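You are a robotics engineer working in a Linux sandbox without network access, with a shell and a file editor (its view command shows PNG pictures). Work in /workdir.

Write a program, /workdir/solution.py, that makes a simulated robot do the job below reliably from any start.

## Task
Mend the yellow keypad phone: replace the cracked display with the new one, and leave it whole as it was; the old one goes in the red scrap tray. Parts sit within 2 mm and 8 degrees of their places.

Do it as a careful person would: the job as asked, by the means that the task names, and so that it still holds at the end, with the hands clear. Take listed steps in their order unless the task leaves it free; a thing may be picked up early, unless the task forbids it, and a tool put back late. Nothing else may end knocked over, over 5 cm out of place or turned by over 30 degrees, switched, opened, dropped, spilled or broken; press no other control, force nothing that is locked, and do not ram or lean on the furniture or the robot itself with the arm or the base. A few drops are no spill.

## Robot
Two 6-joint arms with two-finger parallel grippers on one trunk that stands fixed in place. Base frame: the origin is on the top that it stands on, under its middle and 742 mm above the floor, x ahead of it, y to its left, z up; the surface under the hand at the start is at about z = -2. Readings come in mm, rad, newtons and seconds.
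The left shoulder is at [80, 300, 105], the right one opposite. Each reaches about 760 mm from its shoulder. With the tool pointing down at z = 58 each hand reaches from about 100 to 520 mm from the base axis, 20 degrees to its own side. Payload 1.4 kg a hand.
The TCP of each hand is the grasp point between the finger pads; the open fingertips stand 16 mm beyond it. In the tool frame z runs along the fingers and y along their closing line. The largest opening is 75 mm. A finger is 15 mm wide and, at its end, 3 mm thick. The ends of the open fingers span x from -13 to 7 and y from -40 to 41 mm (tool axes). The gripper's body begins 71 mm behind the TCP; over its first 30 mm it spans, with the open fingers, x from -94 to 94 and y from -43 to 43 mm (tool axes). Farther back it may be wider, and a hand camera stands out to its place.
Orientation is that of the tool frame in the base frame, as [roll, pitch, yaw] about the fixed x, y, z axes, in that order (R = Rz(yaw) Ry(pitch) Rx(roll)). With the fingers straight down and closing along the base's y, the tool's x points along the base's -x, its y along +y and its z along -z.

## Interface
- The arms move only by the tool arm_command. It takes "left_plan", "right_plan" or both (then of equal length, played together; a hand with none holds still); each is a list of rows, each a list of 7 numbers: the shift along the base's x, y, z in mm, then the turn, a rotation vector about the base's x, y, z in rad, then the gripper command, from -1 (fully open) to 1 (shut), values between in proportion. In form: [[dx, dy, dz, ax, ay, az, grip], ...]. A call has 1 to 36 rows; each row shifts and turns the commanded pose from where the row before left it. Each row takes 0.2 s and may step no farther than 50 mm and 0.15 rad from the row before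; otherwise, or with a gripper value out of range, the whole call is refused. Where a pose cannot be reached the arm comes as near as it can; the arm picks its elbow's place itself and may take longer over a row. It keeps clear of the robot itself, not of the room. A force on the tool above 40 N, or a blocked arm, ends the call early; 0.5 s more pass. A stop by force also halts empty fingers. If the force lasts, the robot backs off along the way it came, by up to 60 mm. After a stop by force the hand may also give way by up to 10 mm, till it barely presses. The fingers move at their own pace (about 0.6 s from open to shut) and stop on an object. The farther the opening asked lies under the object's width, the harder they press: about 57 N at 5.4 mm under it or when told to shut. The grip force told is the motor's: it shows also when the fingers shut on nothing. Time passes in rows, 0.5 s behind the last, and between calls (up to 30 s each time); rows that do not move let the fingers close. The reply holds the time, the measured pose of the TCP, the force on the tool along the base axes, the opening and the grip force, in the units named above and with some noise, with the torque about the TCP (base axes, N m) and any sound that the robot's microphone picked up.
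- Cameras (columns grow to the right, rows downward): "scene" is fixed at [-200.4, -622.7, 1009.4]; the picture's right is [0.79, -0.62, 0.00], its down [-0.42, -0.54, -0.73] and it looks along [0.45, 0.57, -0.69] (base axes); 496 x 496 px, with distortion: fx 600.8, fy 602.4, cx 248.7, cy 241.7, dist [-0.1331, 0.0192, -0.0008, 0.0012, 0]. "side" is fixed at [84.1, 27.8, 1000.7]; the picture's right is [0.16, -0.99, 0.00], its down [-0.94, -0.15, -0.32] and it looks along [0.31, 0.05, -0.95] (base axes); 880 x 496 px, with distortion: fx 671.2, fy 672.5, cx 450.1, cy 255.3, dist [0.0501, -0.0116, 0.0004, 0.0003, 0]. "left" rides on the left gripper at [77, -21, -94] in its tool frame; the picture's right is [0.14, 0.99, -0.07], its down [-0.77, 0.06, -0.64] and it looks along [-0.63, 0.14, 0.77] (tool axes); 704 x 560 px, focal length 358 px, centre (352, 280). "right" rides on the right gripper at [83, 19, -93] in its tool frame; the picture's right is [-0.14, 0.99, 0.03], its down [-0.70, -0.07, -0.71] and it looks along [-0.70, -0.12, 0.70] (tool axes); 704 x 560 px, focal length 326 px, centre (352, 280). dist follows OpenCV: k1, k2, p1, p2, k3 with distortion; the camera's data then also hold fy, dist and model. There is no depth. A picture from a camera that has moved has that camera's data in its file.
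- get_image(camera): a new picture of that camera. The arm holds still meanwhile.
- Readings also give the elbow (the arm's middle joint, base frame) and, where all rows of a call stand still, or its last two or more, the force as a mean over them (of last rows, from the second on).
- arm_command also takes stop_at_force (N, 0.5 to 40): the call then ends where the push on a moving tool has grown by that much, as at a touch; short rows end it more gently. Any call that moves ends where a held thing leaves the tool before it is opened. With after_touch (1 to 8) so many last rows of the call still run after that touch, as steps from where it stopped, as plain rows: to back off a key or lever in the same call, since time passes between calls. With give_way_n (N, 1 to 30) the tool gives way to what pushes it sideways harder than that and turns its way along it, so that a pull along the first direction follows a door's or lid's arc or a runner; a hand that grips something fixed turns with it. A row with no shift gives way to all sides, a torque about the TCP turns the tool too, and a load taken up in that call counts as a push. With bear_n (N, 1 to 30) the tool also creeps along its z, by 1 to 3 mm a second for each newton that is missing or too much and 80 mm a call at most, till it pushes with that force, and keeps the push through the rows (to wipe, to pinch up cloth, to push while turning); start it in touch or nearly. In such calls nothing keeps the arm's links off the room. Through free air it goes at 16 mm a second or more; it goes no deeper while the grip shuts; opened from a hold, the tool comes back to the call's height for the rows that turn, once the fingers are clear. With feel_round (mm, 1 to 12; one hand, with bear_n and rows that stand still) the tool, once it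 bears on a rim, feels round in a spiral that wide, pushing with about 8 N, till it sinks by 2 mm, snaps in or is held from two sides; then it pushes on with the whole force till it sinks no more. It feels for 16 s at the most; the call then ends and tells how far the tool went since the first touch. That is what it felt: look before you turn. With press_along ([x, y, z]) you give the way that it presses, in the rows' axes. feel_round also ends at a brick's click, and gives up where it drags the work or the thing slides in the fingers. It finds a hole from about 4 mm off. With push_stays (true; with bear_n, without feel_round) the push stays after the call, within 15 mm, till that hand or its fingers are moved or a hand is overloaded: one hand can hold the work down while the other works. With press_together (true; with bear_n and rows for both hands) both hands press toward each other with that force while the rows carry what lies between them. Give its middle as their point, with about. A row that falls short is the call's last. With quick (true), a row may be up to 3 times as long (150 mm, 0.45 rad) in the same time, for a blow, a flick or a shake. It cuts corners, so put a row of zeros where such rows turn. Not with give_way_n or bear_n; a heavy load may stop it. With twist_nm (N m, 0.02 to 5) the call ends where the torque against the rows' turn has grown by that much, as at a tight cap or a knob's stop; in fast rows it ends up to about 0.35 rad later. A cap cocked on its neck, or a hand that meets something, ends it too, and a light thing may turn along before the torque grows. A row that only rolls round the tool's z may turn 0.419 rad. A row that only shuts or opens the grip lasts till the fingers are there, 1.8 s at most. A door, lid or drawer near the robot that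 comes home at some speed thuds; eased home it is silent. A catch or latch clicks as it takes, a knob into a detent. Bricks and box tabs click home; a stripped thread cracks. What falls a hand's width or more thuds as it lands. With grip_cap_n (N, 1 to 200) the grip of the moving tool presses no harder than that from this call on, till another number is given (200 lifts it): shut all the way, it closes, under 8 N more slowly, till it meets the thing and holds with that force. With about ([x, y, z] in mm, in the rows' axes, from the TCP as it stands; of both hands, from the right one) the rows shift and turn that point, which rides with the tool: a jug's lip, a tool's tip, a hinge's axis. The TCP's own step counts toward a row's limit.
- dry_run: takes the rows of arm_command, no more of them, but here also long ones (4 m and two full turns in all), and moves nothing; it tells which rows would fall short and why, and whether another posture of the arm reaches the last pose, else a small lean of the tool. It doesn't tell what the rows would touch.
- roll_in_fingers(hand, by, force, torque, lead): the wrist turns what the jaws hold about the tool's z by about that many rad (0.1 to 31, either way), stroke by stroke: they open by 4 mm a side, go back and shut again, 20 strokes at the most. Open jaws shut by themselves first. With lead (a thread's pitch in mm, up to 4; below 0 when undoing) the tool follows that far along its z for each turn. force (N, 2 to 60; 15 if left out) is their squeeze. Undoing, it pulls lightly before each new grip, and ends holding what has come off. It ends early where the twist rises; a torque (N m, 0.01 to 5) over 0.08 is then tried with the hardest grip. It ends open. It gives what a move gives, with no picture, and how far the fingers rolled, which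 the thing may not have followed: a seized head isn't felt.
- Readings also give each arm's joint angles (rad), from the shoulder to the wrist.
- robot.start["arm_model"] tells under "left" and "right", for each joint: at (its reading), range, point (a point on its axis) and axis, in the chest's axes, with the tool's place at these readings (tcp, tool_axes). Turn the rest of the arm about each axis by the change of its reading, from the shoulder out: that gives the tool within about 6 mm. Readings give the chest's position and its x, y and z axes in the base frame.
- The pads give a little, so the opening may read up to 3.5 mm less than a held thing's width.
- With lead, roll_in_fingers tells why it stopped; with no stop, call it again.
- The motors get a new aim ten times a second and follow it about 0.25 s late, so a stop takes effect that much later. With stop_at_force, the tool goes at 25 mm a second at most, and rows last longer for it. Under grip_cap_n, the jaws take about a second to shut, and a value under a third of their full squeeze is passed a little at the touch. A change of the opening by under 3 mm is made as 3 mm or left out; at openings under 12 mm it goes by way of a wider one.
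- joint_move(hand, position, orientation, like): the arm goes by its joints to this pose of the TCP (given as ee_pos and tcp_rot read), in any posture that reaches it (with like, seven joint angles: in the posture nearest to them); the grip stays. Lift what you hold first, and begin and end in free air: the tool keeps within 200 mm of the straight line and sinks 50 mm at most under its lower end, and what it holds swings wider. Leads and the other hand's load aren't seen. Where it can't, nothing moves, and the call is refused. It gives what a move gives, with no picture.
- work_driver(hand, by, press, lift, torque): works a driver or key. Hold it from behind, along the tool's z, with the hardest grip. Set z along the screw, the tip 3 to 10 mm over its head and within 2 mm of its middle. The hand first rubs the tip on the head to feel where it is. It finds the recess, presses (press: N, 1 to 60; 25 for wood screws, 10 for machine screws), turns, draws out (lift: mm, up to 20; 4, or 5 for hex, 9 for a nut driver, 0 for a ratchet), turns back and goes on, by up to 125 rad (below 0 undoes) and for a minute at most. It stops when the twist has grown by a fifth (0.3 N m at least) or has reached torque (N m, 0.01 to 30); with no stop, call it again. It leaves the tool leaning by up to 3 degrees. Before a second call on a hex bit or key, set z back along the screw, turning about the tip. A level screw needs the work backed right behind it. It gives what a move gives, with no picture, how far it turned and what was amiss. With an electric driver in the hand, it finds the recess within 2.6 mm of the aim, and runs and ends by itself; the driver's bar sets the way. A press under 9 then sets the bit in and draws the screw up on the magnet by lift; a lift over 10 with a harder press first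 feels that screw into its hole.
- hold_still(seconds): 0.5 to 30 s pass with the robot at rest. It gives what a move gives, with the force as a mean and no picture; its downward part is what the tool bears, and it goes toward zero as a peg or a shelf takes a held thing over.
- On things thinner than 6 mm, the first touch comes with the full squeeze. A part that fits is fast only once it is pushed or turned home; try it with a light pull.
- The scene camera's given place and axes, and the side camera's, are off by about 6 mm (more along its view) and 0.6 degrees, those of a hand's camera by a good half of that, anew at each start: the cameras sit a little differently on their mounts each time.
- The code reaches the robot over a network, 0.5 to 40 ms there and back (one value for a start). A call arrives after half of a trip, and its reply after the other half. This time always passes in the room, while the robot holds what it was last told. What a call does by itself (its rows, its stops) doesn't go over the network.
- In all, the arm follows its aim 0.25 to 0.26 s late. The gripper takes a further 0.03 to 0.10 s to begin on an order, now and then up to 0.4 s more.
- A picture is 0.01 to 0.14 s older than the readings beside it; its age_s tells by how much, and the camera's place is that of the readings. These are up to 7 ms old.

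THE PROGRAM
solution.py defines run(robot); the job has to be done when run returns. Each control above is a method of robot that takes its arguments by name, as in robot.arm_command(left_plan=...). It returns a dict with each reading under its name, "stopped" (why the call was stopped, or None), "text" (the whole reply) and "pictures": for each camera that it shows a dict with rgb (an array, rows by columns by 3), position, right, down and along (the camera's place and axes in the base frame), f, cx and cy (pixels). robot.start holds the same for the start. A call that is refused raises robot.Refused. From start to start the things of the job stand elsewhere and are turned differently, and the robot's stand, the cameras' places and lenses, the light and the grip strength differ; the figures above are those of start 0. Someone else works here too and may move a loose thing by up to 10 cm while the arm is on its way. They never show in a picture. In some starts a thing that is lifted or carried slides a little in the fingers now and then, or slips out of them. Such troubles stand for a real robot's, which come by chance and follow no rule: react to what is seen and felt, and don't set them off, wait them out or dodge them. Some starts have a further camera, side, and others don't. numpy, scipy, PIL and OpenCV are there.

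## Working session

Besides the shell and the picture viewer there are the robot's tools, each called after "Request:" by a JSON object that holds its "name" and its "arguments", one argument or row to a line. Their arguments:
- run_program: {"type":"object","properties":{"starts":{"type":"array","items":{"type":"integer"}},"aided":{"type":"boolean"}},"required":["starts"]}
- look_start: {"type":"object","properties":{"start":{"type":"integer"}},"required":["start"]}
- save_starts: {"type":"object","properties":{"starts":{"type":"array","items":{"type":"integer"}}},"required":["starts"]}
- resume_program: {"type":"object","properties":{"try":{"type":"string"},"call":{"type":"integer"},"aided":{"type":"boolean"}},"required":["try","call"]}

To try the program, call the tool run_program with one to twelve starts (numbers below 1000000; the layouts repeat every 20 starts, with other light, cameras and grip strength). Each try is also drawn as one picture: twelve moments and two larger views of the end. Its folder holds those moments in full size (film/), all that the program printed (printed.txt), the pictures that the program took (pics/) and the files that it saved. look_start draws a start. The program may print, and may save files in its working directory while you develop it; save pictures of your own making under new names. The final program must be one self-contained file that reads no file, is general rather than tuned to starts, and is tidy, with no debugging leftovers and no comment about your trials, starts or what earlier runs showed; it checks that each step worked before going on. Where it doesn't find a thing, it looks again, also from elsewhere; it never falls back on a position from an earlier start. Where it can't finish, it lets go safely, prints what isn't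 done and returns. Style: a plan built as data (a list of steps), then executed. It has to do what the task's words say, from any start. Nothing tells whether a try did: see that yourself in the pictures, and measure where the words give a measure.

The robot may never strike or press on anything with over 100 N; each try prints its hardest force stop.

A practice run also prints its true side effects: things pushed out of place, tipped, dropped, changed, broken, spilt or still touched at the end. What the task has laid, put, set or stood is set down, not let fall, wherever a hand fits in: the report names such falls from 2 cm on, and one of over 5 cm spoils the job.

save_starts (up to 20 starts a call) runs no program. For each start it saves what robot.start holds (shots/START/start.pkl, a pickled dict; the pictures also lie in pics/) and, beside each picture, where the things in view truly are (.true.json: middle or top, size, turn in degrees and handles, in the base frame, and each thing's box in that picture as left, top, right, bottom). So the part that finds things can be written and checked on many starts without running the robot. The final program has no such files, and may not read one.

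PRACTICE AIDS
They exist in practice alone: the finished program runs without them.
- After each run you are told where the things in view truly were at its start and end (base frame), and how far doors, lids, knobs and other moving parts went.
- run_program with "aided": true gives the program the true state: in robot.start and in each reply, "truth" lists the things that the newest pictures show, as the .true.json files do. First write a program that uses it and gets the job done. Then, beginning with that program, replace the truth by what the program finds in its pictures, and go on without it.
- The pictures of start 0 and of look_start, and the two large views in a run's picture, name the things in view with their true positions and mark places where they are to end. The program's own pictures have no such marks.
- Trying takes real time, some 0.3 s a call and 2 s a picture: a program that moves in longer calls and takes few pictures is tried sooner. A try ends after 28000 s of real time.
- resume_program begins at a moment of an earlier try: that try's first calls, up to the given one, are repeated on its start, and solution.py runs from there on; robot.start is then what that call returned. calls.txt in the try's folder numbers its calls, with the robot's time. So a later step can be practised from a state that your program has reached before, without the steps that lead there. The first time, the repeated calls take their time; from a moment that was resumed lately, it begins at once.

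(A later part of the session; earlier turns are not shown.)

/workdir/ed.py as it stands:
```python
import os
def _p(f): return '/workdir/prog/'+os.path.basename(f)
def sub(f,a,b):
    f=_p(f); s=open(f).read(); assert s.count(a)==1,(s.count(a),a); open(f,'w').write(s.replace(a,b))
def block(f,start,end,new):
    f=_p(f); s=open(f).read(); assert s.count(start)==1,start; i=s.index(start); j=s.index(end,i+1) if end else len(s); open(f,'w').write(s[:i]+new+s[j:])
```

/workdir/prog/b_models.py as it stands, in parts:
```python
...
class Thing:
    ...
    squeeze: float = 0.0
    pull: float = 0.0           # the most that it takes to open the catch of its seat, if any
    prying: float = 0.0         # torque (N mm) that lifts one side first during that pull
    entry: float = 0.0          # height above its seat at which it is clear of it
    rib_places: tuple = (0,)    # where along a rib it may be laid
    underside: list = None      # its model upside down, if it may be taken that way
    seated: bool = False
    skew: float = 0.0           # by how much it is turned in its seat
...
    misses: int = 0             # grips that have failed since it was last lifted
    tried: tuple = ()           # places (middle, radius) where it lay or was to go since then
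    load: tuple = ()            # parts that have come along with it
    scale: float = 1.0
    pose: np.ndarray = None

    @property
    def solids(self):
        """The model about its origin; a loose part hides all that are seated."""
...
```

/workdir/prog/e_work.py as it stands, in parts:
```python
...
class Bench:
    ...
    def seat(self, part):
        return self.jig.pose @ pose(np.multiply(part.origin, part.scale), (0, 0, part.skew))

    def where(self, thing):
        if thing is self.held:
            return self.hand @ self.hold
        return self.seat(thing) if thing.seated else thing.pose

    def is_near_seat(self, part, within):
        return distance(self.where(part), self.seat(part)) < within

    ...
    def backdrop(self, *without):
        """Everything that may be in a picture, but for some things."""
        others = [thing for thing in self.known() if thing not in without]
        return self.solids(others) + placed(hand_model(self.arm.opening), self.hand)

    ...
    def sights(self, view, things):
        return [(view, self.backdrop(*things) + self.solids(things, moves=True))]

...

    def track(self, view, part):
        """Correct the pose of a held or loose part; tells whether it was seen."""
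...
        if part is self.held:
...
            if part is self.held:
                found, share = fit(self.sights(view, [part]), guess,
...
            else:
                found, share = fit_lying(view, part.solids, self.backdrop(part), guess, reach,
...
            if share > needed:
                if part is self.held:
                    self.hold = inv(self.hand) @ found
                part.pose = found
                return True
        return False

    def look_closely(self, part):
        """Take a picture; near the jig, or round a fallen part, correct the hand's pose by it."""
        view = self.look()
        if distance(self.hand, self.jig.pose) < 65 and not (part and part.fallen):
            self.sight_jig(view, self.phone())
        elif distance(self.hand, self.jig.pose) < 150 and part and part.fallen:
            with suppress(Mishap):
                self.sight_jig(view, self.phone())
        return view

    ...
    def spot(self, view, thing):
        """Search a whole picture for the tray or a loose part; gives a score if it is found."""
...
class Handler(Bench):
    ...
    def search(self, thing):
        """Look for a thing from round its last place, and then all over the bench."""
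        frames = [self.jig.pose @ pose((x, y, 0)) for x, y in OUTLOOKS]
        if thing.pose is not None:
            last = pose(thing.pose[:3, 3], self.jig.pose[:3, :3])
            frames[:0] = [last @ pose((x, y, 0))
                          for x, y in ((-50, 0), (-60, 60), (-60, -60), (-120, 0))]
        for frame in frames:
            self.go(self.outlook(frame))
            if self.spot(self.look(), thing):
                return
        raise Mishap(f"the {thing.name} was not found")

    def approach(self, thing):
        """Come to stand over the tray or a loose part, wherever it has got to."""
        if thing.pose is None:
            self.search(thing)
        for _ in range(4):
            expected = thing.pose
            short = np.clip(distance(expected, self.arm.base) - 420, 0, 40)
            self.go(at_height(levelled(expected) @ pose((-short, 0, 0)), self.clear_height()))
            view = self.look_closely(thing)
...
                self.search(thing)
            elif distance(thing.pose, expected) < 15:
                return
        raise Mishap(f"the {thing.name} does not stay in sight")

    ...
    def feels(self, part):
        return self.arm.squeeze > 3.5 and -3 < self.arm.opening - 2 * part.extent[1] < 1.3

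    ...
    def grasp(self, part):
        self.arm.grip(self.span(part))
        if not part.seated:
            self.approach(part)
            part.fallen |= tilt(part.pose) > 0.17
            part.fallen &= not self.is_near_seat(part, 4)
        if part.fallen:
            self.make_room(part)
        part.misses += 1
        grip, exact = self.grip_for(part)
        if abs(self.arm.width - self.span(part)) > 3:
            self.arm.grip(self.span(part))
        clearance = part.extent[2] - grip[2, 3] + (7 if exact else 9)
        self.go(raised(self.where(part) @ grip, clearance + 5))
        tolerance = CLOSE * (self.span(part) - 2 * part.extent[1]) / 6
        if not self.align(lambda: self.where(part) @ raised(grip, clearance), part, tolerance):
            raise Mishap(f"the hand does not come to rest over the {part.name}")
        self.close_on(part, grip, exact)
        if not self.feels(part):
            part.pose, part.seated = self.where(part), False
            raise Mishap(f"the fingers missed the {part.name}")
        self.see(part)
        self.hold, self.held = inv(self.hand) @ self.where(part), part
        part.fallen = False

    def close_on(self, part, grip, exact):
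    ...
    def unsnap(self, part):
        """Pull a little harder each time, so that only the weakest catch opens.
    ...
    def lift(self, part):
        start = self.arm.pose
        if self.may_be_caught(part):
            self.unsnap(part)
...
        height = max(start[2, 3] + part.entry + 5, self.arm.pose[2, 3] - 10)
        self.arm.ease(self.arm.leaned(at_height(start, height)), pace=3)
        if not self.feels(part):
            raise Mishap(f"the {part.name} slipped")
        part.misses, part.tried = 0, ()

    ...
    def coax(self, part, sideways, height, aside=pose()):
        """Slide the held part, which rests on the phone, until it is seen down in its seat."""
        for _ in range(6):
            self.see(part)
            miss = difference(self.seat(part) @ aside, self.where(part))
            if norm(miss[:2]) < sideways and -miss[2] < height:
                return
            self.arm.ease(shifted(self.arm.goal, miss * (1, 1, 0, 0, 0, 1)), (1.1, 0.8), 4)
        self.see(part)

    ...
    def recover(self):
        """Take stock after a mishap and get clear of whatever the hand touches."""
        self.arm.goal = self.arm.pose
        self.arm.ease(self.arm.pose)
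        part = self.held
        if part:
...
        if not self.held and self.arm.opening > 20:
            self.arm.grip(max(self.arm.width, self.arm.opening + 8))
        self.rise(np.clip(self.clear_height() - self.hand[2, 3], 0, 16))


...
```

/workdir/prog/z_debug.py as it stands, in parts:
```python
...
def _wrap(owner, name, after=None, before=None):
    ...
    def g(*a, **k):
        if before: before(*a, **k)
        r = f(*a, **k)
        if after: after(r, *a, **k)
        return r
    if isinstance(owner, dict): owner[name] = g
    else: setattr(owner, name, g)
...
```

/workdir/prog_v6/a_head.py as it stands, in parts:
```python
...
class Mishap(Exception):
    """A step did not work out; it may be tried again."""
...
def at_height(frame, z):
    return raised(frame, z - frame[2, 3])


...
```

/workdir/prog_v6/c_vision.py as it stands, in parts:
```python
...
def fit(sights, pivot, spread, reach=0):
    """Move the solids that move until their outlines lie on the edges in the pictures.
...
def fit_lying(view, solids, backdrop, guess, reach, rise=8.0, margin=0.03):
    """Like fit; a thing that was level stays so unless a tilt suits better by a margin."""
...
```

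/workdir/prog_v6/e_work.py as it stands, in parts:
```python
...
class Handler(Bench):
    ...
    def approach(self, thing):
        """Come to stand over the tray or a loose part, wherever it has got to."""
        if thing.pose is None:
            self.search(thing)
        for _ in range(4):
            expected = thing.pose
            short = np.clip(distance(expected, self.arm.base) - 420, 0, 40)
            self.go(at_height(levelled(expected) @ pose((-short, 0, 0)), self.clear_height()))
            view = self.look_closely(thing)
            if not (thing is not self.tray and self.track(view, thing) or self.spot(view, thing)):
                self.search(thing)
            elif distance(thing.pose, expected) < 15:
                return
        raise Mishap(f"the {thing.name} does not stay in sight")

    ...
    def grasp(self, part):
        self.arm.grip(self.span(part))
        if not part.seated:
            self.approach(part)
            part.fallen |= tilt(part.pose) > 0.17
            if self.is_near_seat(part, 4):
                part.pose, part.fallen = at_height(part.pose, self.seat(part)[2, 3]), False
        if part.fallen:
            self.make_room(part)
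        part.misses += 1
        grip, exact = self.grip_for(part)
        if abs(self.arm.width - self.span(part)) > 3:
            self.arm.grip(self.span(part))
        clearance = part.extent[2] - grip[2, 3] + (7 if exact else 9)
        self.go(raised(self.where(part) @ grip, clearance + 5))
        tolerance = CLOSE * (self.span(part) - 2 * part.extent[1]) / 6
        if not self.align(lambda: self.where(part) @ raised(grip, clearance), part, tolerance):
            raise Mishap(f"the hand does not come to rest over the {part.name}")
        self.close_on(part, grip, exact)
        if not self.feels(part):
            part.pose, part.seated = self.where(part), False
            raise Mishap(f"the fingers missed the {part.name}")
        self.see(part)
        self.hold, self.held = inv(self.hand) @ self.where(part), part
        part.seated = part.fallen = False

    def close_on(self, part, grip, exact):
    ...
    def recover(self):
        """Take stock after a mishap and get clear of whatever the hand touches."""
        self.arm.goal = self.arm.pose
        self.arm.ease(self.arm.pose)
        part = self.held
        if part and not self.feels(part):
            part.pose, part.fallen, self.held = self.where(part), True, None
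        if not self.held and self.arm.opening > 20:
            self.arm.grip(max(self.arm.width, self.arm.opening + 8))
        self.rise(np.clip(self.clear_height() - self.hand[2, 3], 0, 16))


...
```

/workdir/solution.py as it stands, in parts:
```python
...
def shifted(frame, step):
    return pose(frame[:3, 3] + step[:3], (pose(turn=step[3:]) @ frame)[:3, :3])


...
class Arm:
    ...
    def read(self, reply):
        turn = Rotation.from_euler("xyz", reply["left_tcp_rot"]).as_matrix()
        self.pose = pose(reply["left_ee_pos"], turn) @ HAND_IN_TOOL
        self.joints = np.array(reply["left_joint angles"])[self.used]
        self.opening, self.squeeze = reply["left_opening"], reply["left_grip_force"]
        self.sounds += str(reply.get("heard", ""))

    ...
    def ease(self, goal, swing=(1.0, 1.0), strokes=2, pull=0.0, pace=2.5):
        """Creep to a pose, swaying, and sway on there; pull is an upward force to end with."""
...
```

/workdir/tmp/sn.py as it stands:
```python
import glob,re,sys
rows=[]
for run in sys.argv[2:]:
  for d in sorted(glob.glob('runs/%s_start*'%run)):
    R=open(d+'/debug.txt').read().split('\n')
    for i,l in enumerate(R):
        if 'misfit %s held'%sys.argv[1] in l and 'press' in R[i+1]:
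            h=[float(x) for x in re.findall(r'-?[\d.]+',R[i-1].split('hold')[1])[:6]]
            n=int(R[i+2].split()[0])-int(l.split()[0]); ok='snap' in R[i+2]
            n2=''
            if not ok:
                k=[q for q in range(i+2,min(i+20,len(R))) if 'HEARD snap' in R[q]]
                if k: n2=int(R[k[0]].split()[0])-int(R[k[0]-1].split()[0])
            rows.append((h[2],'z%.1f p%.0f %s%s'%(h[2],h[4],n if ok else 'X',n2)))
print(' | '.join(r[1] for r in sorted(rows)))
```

View /workdir/tmp/m.png

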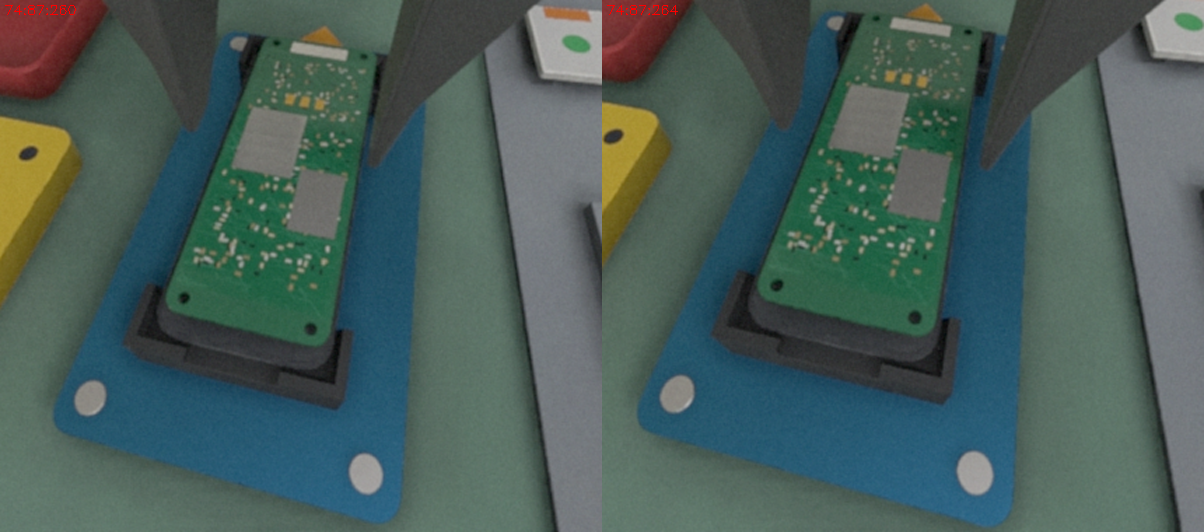

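```bash
cd /workdir && cat > tmp/t.py <<'E'
from ed import *
sub('e_work.py','''            if self.is_near_seat(part, 4):
                part.pose, part.fallen = at_height(part.pose, self.seat(part)[2, 3]), False
''','''            part.fallen &= not self.is_near_seat(part, 4)
''')
sub('e_work.py','''        part.seated = part.fallen = False
''','''        part.fallen = False
''')
sub('e_work.py','''            self.unsnap(part)
        self.arm.goal = self.arm.pose
''','''            self.unsnap(part)
        part.seated, self.arm.goal = False, self.arm.pose
''')
sub('e_work.py','''        if part and not self.feels(part):
            part.pose, part.fallen, self.held = self.where(part), True, None
''','''        if part:
            part.seated &= "pop" not in self.arm.sounds
            if part.seated or not self.feels(part):
                part.pose, part.fallen, self.held = self.where(part), not part.seated, None
''')
block('e_work.py','''    def track(self, view, part):''','''    def look_closely(''','''    def track(self, view, part):
        """Correct the pose of a held or loose part; tells whether it was seen."""
        guess, searches = self.where(part), [(16, 8, 0.8), (60, 8, 0.62)]
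        if part is self.held:
            searches = [(16, 1.5, 0.8), (60, 1.5, 0.52)]
        elif self.is_near_seat(part, 5) and not part.fallen:
            searches = [(16, 0.1, 0.8), (60, 0.1, 0.55), (60, 8, 0.62)]
        for reach, rise, needed in searches:
            if part is self.held:
                found, share = fit(self.sights(view, [part]), guess,
                                   (2, 0.4, rise, 0.01, 0.05, 0.01), reach)
            else:
                found, share = fit_lying(view, part.solids, self.backdrop(part), guess, reach,
                                         rise, 0.03 if part.fallen else 0.07)
            if share > needed:
                if part is self.held:
                    self.hold = inv(self.hand) @ found
                part.pose = found
                return True
        return False

''')
sub('e_work.py','''            if not (thing is not self.tray and self.track(view, thing) or self.spot(view, thing)):
                self.search(thing)
''','''            lost = thing is self.tray or not self.track(view, thing)
            thing.fallen |= lost and thing is not self.tray
            if lost and not self.spot(view, thing):
                self.search(thing)
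''')
sub('b_models.py','''    fallen: bool = False
''','''    fallen: bool = False        # or moved by someone: it may lie anywhere and aslant
''')
E
python - < tmp/t.py; for s in 79; do ./lg.sh 74 $s 0 999 | grep "misfit cover"; done;  for s in 80 82; do ./lg.sh 74 $s 0 999 | grep "misfit board"; done; python tmp/sn.py cradle 074; grep -l "LOST" runs/0[5-7]*_start*/debug.txt | wc -l; for r in 054 055 061 071 074; do for d in runs/${r}_start*; do awk -v d=$d '/==/{m=0} /left the tool/{s=1} /lift/{s=0} /LOST/{if(!s)print d,$1,$4,$5}' $d/debug.txt | head -1; done; done
```

```text
554 1076 misfit cover held [0.54 -0.45 9.06 0.2 -0.05 -0.14]
567 1102 misfit cover held [0.27 -0.01 1.27 0.18 0.06 0.12]
575 1116 misfit cover free [-0.11 -0.05 0.02 0. 0. -0.05]
355 690 misfit board held [-0.44 0.27 1.4 0.17 0.57 0.02]
369 719 misfit board held [-0.06 0.24 0.1 -0.19 -0.07 0.02]
372 722 misfit board free [-0.1 0.22 0. 0. 0. -0.01]
381 746 misfit board held [0.02 -0.1 1.9 0.13 -0.08 -0.2]
392 767 misfit board held [0.18 0.02 0.07 0.01 0.23 0.06]
395 771 misfit board free [0.11 -0.02 0.02 0. 0. 0.]
z-0.1 p-0 X | z-0.0 p-0 X | z0.0 p-0 4 | z0.1 p-1 5 | z0.3 p-0 3 | z0.5 p-0 3 | z0.6 p-0 3 | z0.8 p-0 4 | z0.8 p0 3 | z0.9 p-1 X | z1.3 p0 5
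36
runs/054_start36 108 battery [0.94,
runs/054_start46 464 battery [0.95,
runs/055_start42 529 battery [0.12,
runs/055_start43 520 battery [0.0,
runs/055_start49 176 speaker [0.36,
runs/061_start70 280 new display
runs/071_start65 574 cover [0.0,
runs/074_start90 309 new display
```

```bash
cd /workdir && cat > tmp/t.py <<'E'
from ed import *
sub('e_work.py','''            lost = thing is self.tray or not self.track(view, thing)
            thing.fallen |= lost and thing is not self.tray
            if lost and not self.spot(view, thing):
                self.search(thing)
''','''            if not (thing is not self.tray and self.track(view, thing) or self.spot(view, thing)):
                self.search(thing)
''')
sub('b_models.py','''    fallen: bool = False        # or moved by someone: it may lie anywhere and aslant
''','''    fallen: bool = False        # it may lie on other things and aslant
''')
sub('e_work.py','''                return
        raise Mishap(f"the {thing.name} was not found")
''','''                return
        thing.fallen = thing is not self.tray and thing.pose is not None
        raise Mishap(f"the {thing.name} was not found")
''')
E
python - < tmp/t.py; python res.py 74 87 260; ./lg.sh 74 82 366 392 "travel" | cut -c1-140
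```

```text
('park', 'board') None 260
366 721 see [0.98, 0.87] hold [-2.51 0.19 -1.87 0.21 -0.16 -0.05] seat [-0.38 0.64 6.03 0.04 0.26 -0.05]
368 729 lowered [-0.44 -0.58 2.04 -0.03 0.26 -0.05]
369 729 see [0.98, 0.84] hold [-2.54 0.18 -1.85 0.12 -0.24 -0.04] seat [-0.14 0.27 1.93 -0.04 0.29 0.03]
371 732 see [0.98, 0.86] hold [-2.55 0.17 -1.84 0.07 -0.24 -0.06] seat [0.17 -0.08 1.41 0.03 0.26 0.01]
373 735 see [0.98, 0.87] hold [-2.54 0.17 -1.86 0. -0.25 -0.06] seat [0.4 -0.22 2.09 0.01 0.03 0.03]
375 738 see [0.98, 0.88] hold [-2.54 0.18 -1.84 0.08 -0.24 -0.04] seat [0.53 0.55 3.01 -0.2 -0.15 0.03]
377 741 see [0.98, 0.88] hold [-2.53 0.17 -1.86 0.05 -0.24 -0.05] seat [-0.56 -0.31 3.17 0.03 -0.01 0.04]
379 744 see [0.98, 0.85] hold [-2.53 0.16 -1.88 0.03 -0.25 -0.06] seat [-0.26 0.03 1.67 -0. 0.21 -0.02]
381 746 see [0.98, 0.88] hold [-2.56 0.16 -1.85 0. -0.19 -0.05] seat [0.02 -0.1 1.9 0.13 -0.08 -0.2]
381 746 misfit board held [0.02 -0.1 1.9 0.13 -0.08 -0.2]
381 746 !! MISHAP the board is not in its seat 
381 746 recover
383 751 == mount board
383 751 hover board
384 751 see [0.99, 0.89] hold [-2.45 0.21 -1.94 0.23 -0.25 -0.01] seat [1.31 1.06 13.11 -0.7 -0.63 0.09]
385 751 see [0.99, 0.89] hold [-2.44 0.22 -1.95 0.3 -0.25 0.01] seat [1.3 1.08 13.15 -0.81 -0.62 0.08]
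386 756 settle [-0.69 0.19 1.04 -0.14 -0.03 0.03] sag [4.59 0.62 -14.22 4.96 -0.05 2.12]
387 756 see [0.98, 0.89] hold [-2.46 0.2 -1.94 0.24 -0.26 -0.02] seat [-1.38 -0.82 7.81 0.02 0.03 -0.14]
388 759 settle [-0.76 0.38 -0.49 0.14 0.01 0.03] sag [4.07 1.69 -17.16 6.11 -1.23 1.25]
389 759 see [0.98, 0.87] hold [-2.48 0.2 -1.92 0.22 -0.26 -0.02] seat [-0.6 0.57 6.38 0.15 -0.01 0.03]
391 767 lowered [0.53 0.24 0.18 -0.08 0.05 0.14]
392 767 see [0.96, 0.87] hold [-2.57 0.17 -1.84 0.13 -0.47 -0.03] seat [0.18 0.02 0.07 0.01 0.23 0.06]
392 767 misfit board held [0.18 0.02 0.07 0.01 0.23 0.06]
392 767 release
```

Request:
{"name": "resume_program", "arguments": {
  "try": "074_start87",
  "call": 260
}}

```text
start 87: the program ran to its end; ended at 1304 s after 393 calls; force stops 0; side effects: none; picture: runs/075_start87/film.png
truly, at the start (base frame, mm): new display middle [450.0, 43.0, 12.0], turned -78.0 degrees; keypad phone front middle [325.0, 141.0, 31.0], turned -82.0 degrees; yellow phone cover middle [325.0, 141.0, 35.0], turned -82.0 degrees; red scrap tray top [381.0, 315.0, 4.0], turned -80.0 degrees; red scrap tray middle [381.0, 315.0, 10.0], turned -80.0 degrees; small main board middle [449.0, -289.0, 12.0], turned -82.0 degrees; blue parts mat middle [384.0, -249.0, 5.0], turned -82.0 degrees; sim reader middle [371.0, -230.0, 12.0], turned -82.0 degrees; small phone frame middle [322.0, -309.0, 12.0], turned -82.0 degrees; large shield middle [440.0, -222.0, 12.0], turned -82.0 degrees; memory card reader middle [364.0, -186.0, 12.0], turned -82.0 degrees; rear camera middle [516.0, -298.0, 13.0], turned -82.0 degrees; phone earpiece middle [509.0, -253.0, 12.0], turned -82.0 degrees; small shield middle [433.0, -174.0, 12.0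], turned -82.0 degrees; front camera middle [503.0, -209.0, 13.0], turned -82.0 degrees; headphone jack middle [498.0, -167.0, 12.0], turned -82.0 degrees
truly, at the end (base frame, mm): new display middle [347.0, 144.0, 30.0], turned -82.0 degrees; keypad phone front middle [325.0, 141.0, 31.0], turned -82.0 degrees; yellow phone cover middle [325.0, 141.0, 35.0], turned -82.0 degrees; cracked display middle [381.0, 315.0, 6.0], turned -82.0 degrees; red scrap tray top [381.0, 315.0, 4.0], turned -80.0 degrees; small main board middle [449.0, -289.0, 12.0], turned -82.0 degrees; blue parts mat middle [384.0, -249.0, 5.0], turned -82.0 degrees; sim reader middle [371.0, -230.0, 12.0], turned -82.0 degrees; small phone frame middle [322.0, -309.0, 12.0], turned -82.0 degrees; large shield middle [440.0, -222.0, 12.0], turned -82.0 degrees; memory card reader middle [364.0, -186.0, 12.0], turned -82.0 degrees; rear camera middle [516.0, -298.0, 13.0], turned -82.0 degrees; phone earpiece middle [509.0, -253.0, 12.0], turned -82.0 degrees; small shield middle [433.0, -174.0, 12.0], turned -82.0 degrees; grey parts mat middle [356.0, -6.0, 5.0], turned -78.0 degrees; front camera middle [503.0, -209.0, 13.0], turned -82.0 degrees
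lay_in new display: the arm stopped (stopped in row 18 (left hand): the held thing left the tool; the commanded pose is now the measured one)
mount board: the board is not in its seat
mount battery: the arm stopped (stopped in row 6 (left hand): the held thing left the tool; the commanded pose is now the measured one)
done
```

```bash
cd /workdir && cat > tmp/t.py <<'E'
from ed import *
sub('e_work.py','''            self.arm.ease(shifted(self.arm.goal, miss * (1, 1, 0, 0, 0, 1)), (1.1, 0.8), 4)
''','''            miss[2:5] = np.clip(miss[2] + height / 2, -1.2, 0), 0, 0
            self.arm.ease(shifted(self.arm.goal, miss), (1.1, 0.8), 4)
''')
E
python - < tmp/t.py; ./build.sh; python -c "
import ast;ast.parse(open('/workdir/solution.py').read())"; grep -n "lambda" prog/z_debug.py | grep -v '\*\*k' | cut -c1-90; grep -n "self\.\(touch\|see\|spot\|settle\|grip\|lower\|require_fit\|rescale\|track\|require_parted\)(.*=" prog/e_work.py | cut -c1-110; grep -n "arm\.\(settle\|grip\)(.*=" prog/e_work.py
```

```text
36:_wrap(Bench, 'look', after=lambda r, j: (j.robot.note(tag='look', n=j.robot.n, **_state
45:_wrap(Bench, 'rescale', after=lambda r, j, f: _say('  scale', round(j.jig.scale, 4)))
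46:_wrap(Bench, 'spot', after=lambda r, j, v, t: _say('  spot', t.name, round(r, 2), sorte
47:_wrap(Bench, 'spot_ribs', after=lambda r, *a: _say('  ribs', [(round(s, 2), *np.round(f
48:_wrap(Bench, 'track', after=lambda r, j, v, t: r or _say('  LOST', t.name, _S.get('q'))
49:_wrap(Arm, 'settle', after=lambda r, a, g, *x: _say('      settle', _deg(difference(a.p
51:_wrap(Arm, 'grip', after=lambda r, a, w, *x: _say('      grip', round(w, 1), a.opening)
52:_wrap(Handler, 'grip_for', after=lambda r, j, p: p.fallen and _say('  grip_for', r[0][:
53:_wrap(Handler, 'best_shift', after=lambda r, j, p: _say('  drag from', np.round(_deg(of
55:_wrap(Handler, 'lower', after=lambda r, j, g: _say('    lowered', _deg(offset(j.hand, g
56:_wrap(Handler, 'free_place', after=lambda r, j, p: _say('  place', 'rib' if r[0] else '
57:_wrap(Handler, 'require_fit', before=lambda j, p, *a: _say('  misfit', p.name, 'held' i
58:_wrap(Handler, 'unsnap', before=lambda j, p: _S.update(n0=j.robot.n), after=lambda r, j
59:_wrap(Handler, 'require_parted', after=lambda r, j, p: _say('  parted', _S.pop('q', '')
60:_wrap(Job, 'survey', after=lambda r, j, _: j.robot.note(tag='map', bare=j.table.bare.co
62:for _n in {v for v, _ in PLAN}: _wrap(Job, _n, before=lambda j, *a, _n=_n: _say('==', _
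63:_wrap(Mishap, '__init__', before=lambda e, m: 'out of reach' in m or _say('!! MISHAP', 
875:            self.touch(raised(self.seat(part), part.extent[2]), width=26)
```

```bash
cd /workdir && cat > tmp/t.py <<'E'
from ed import *
sub('z_debug.py','''        if before: before(*a, **k)
''','''        if before:
            with suppress(TypeError): before(*a, **k)
''')
sub('z_debug.py','''        if after: after(r, *a, **k)
''','''        if after:
            with suppress(TypeError): after(r, *a, **k)
''')
E
python - < tmp/t.py; ./build.sh; python -c "
import ast;ast.parse(open('/workdir/solution.py').read())"
```

```text
(no output)
```

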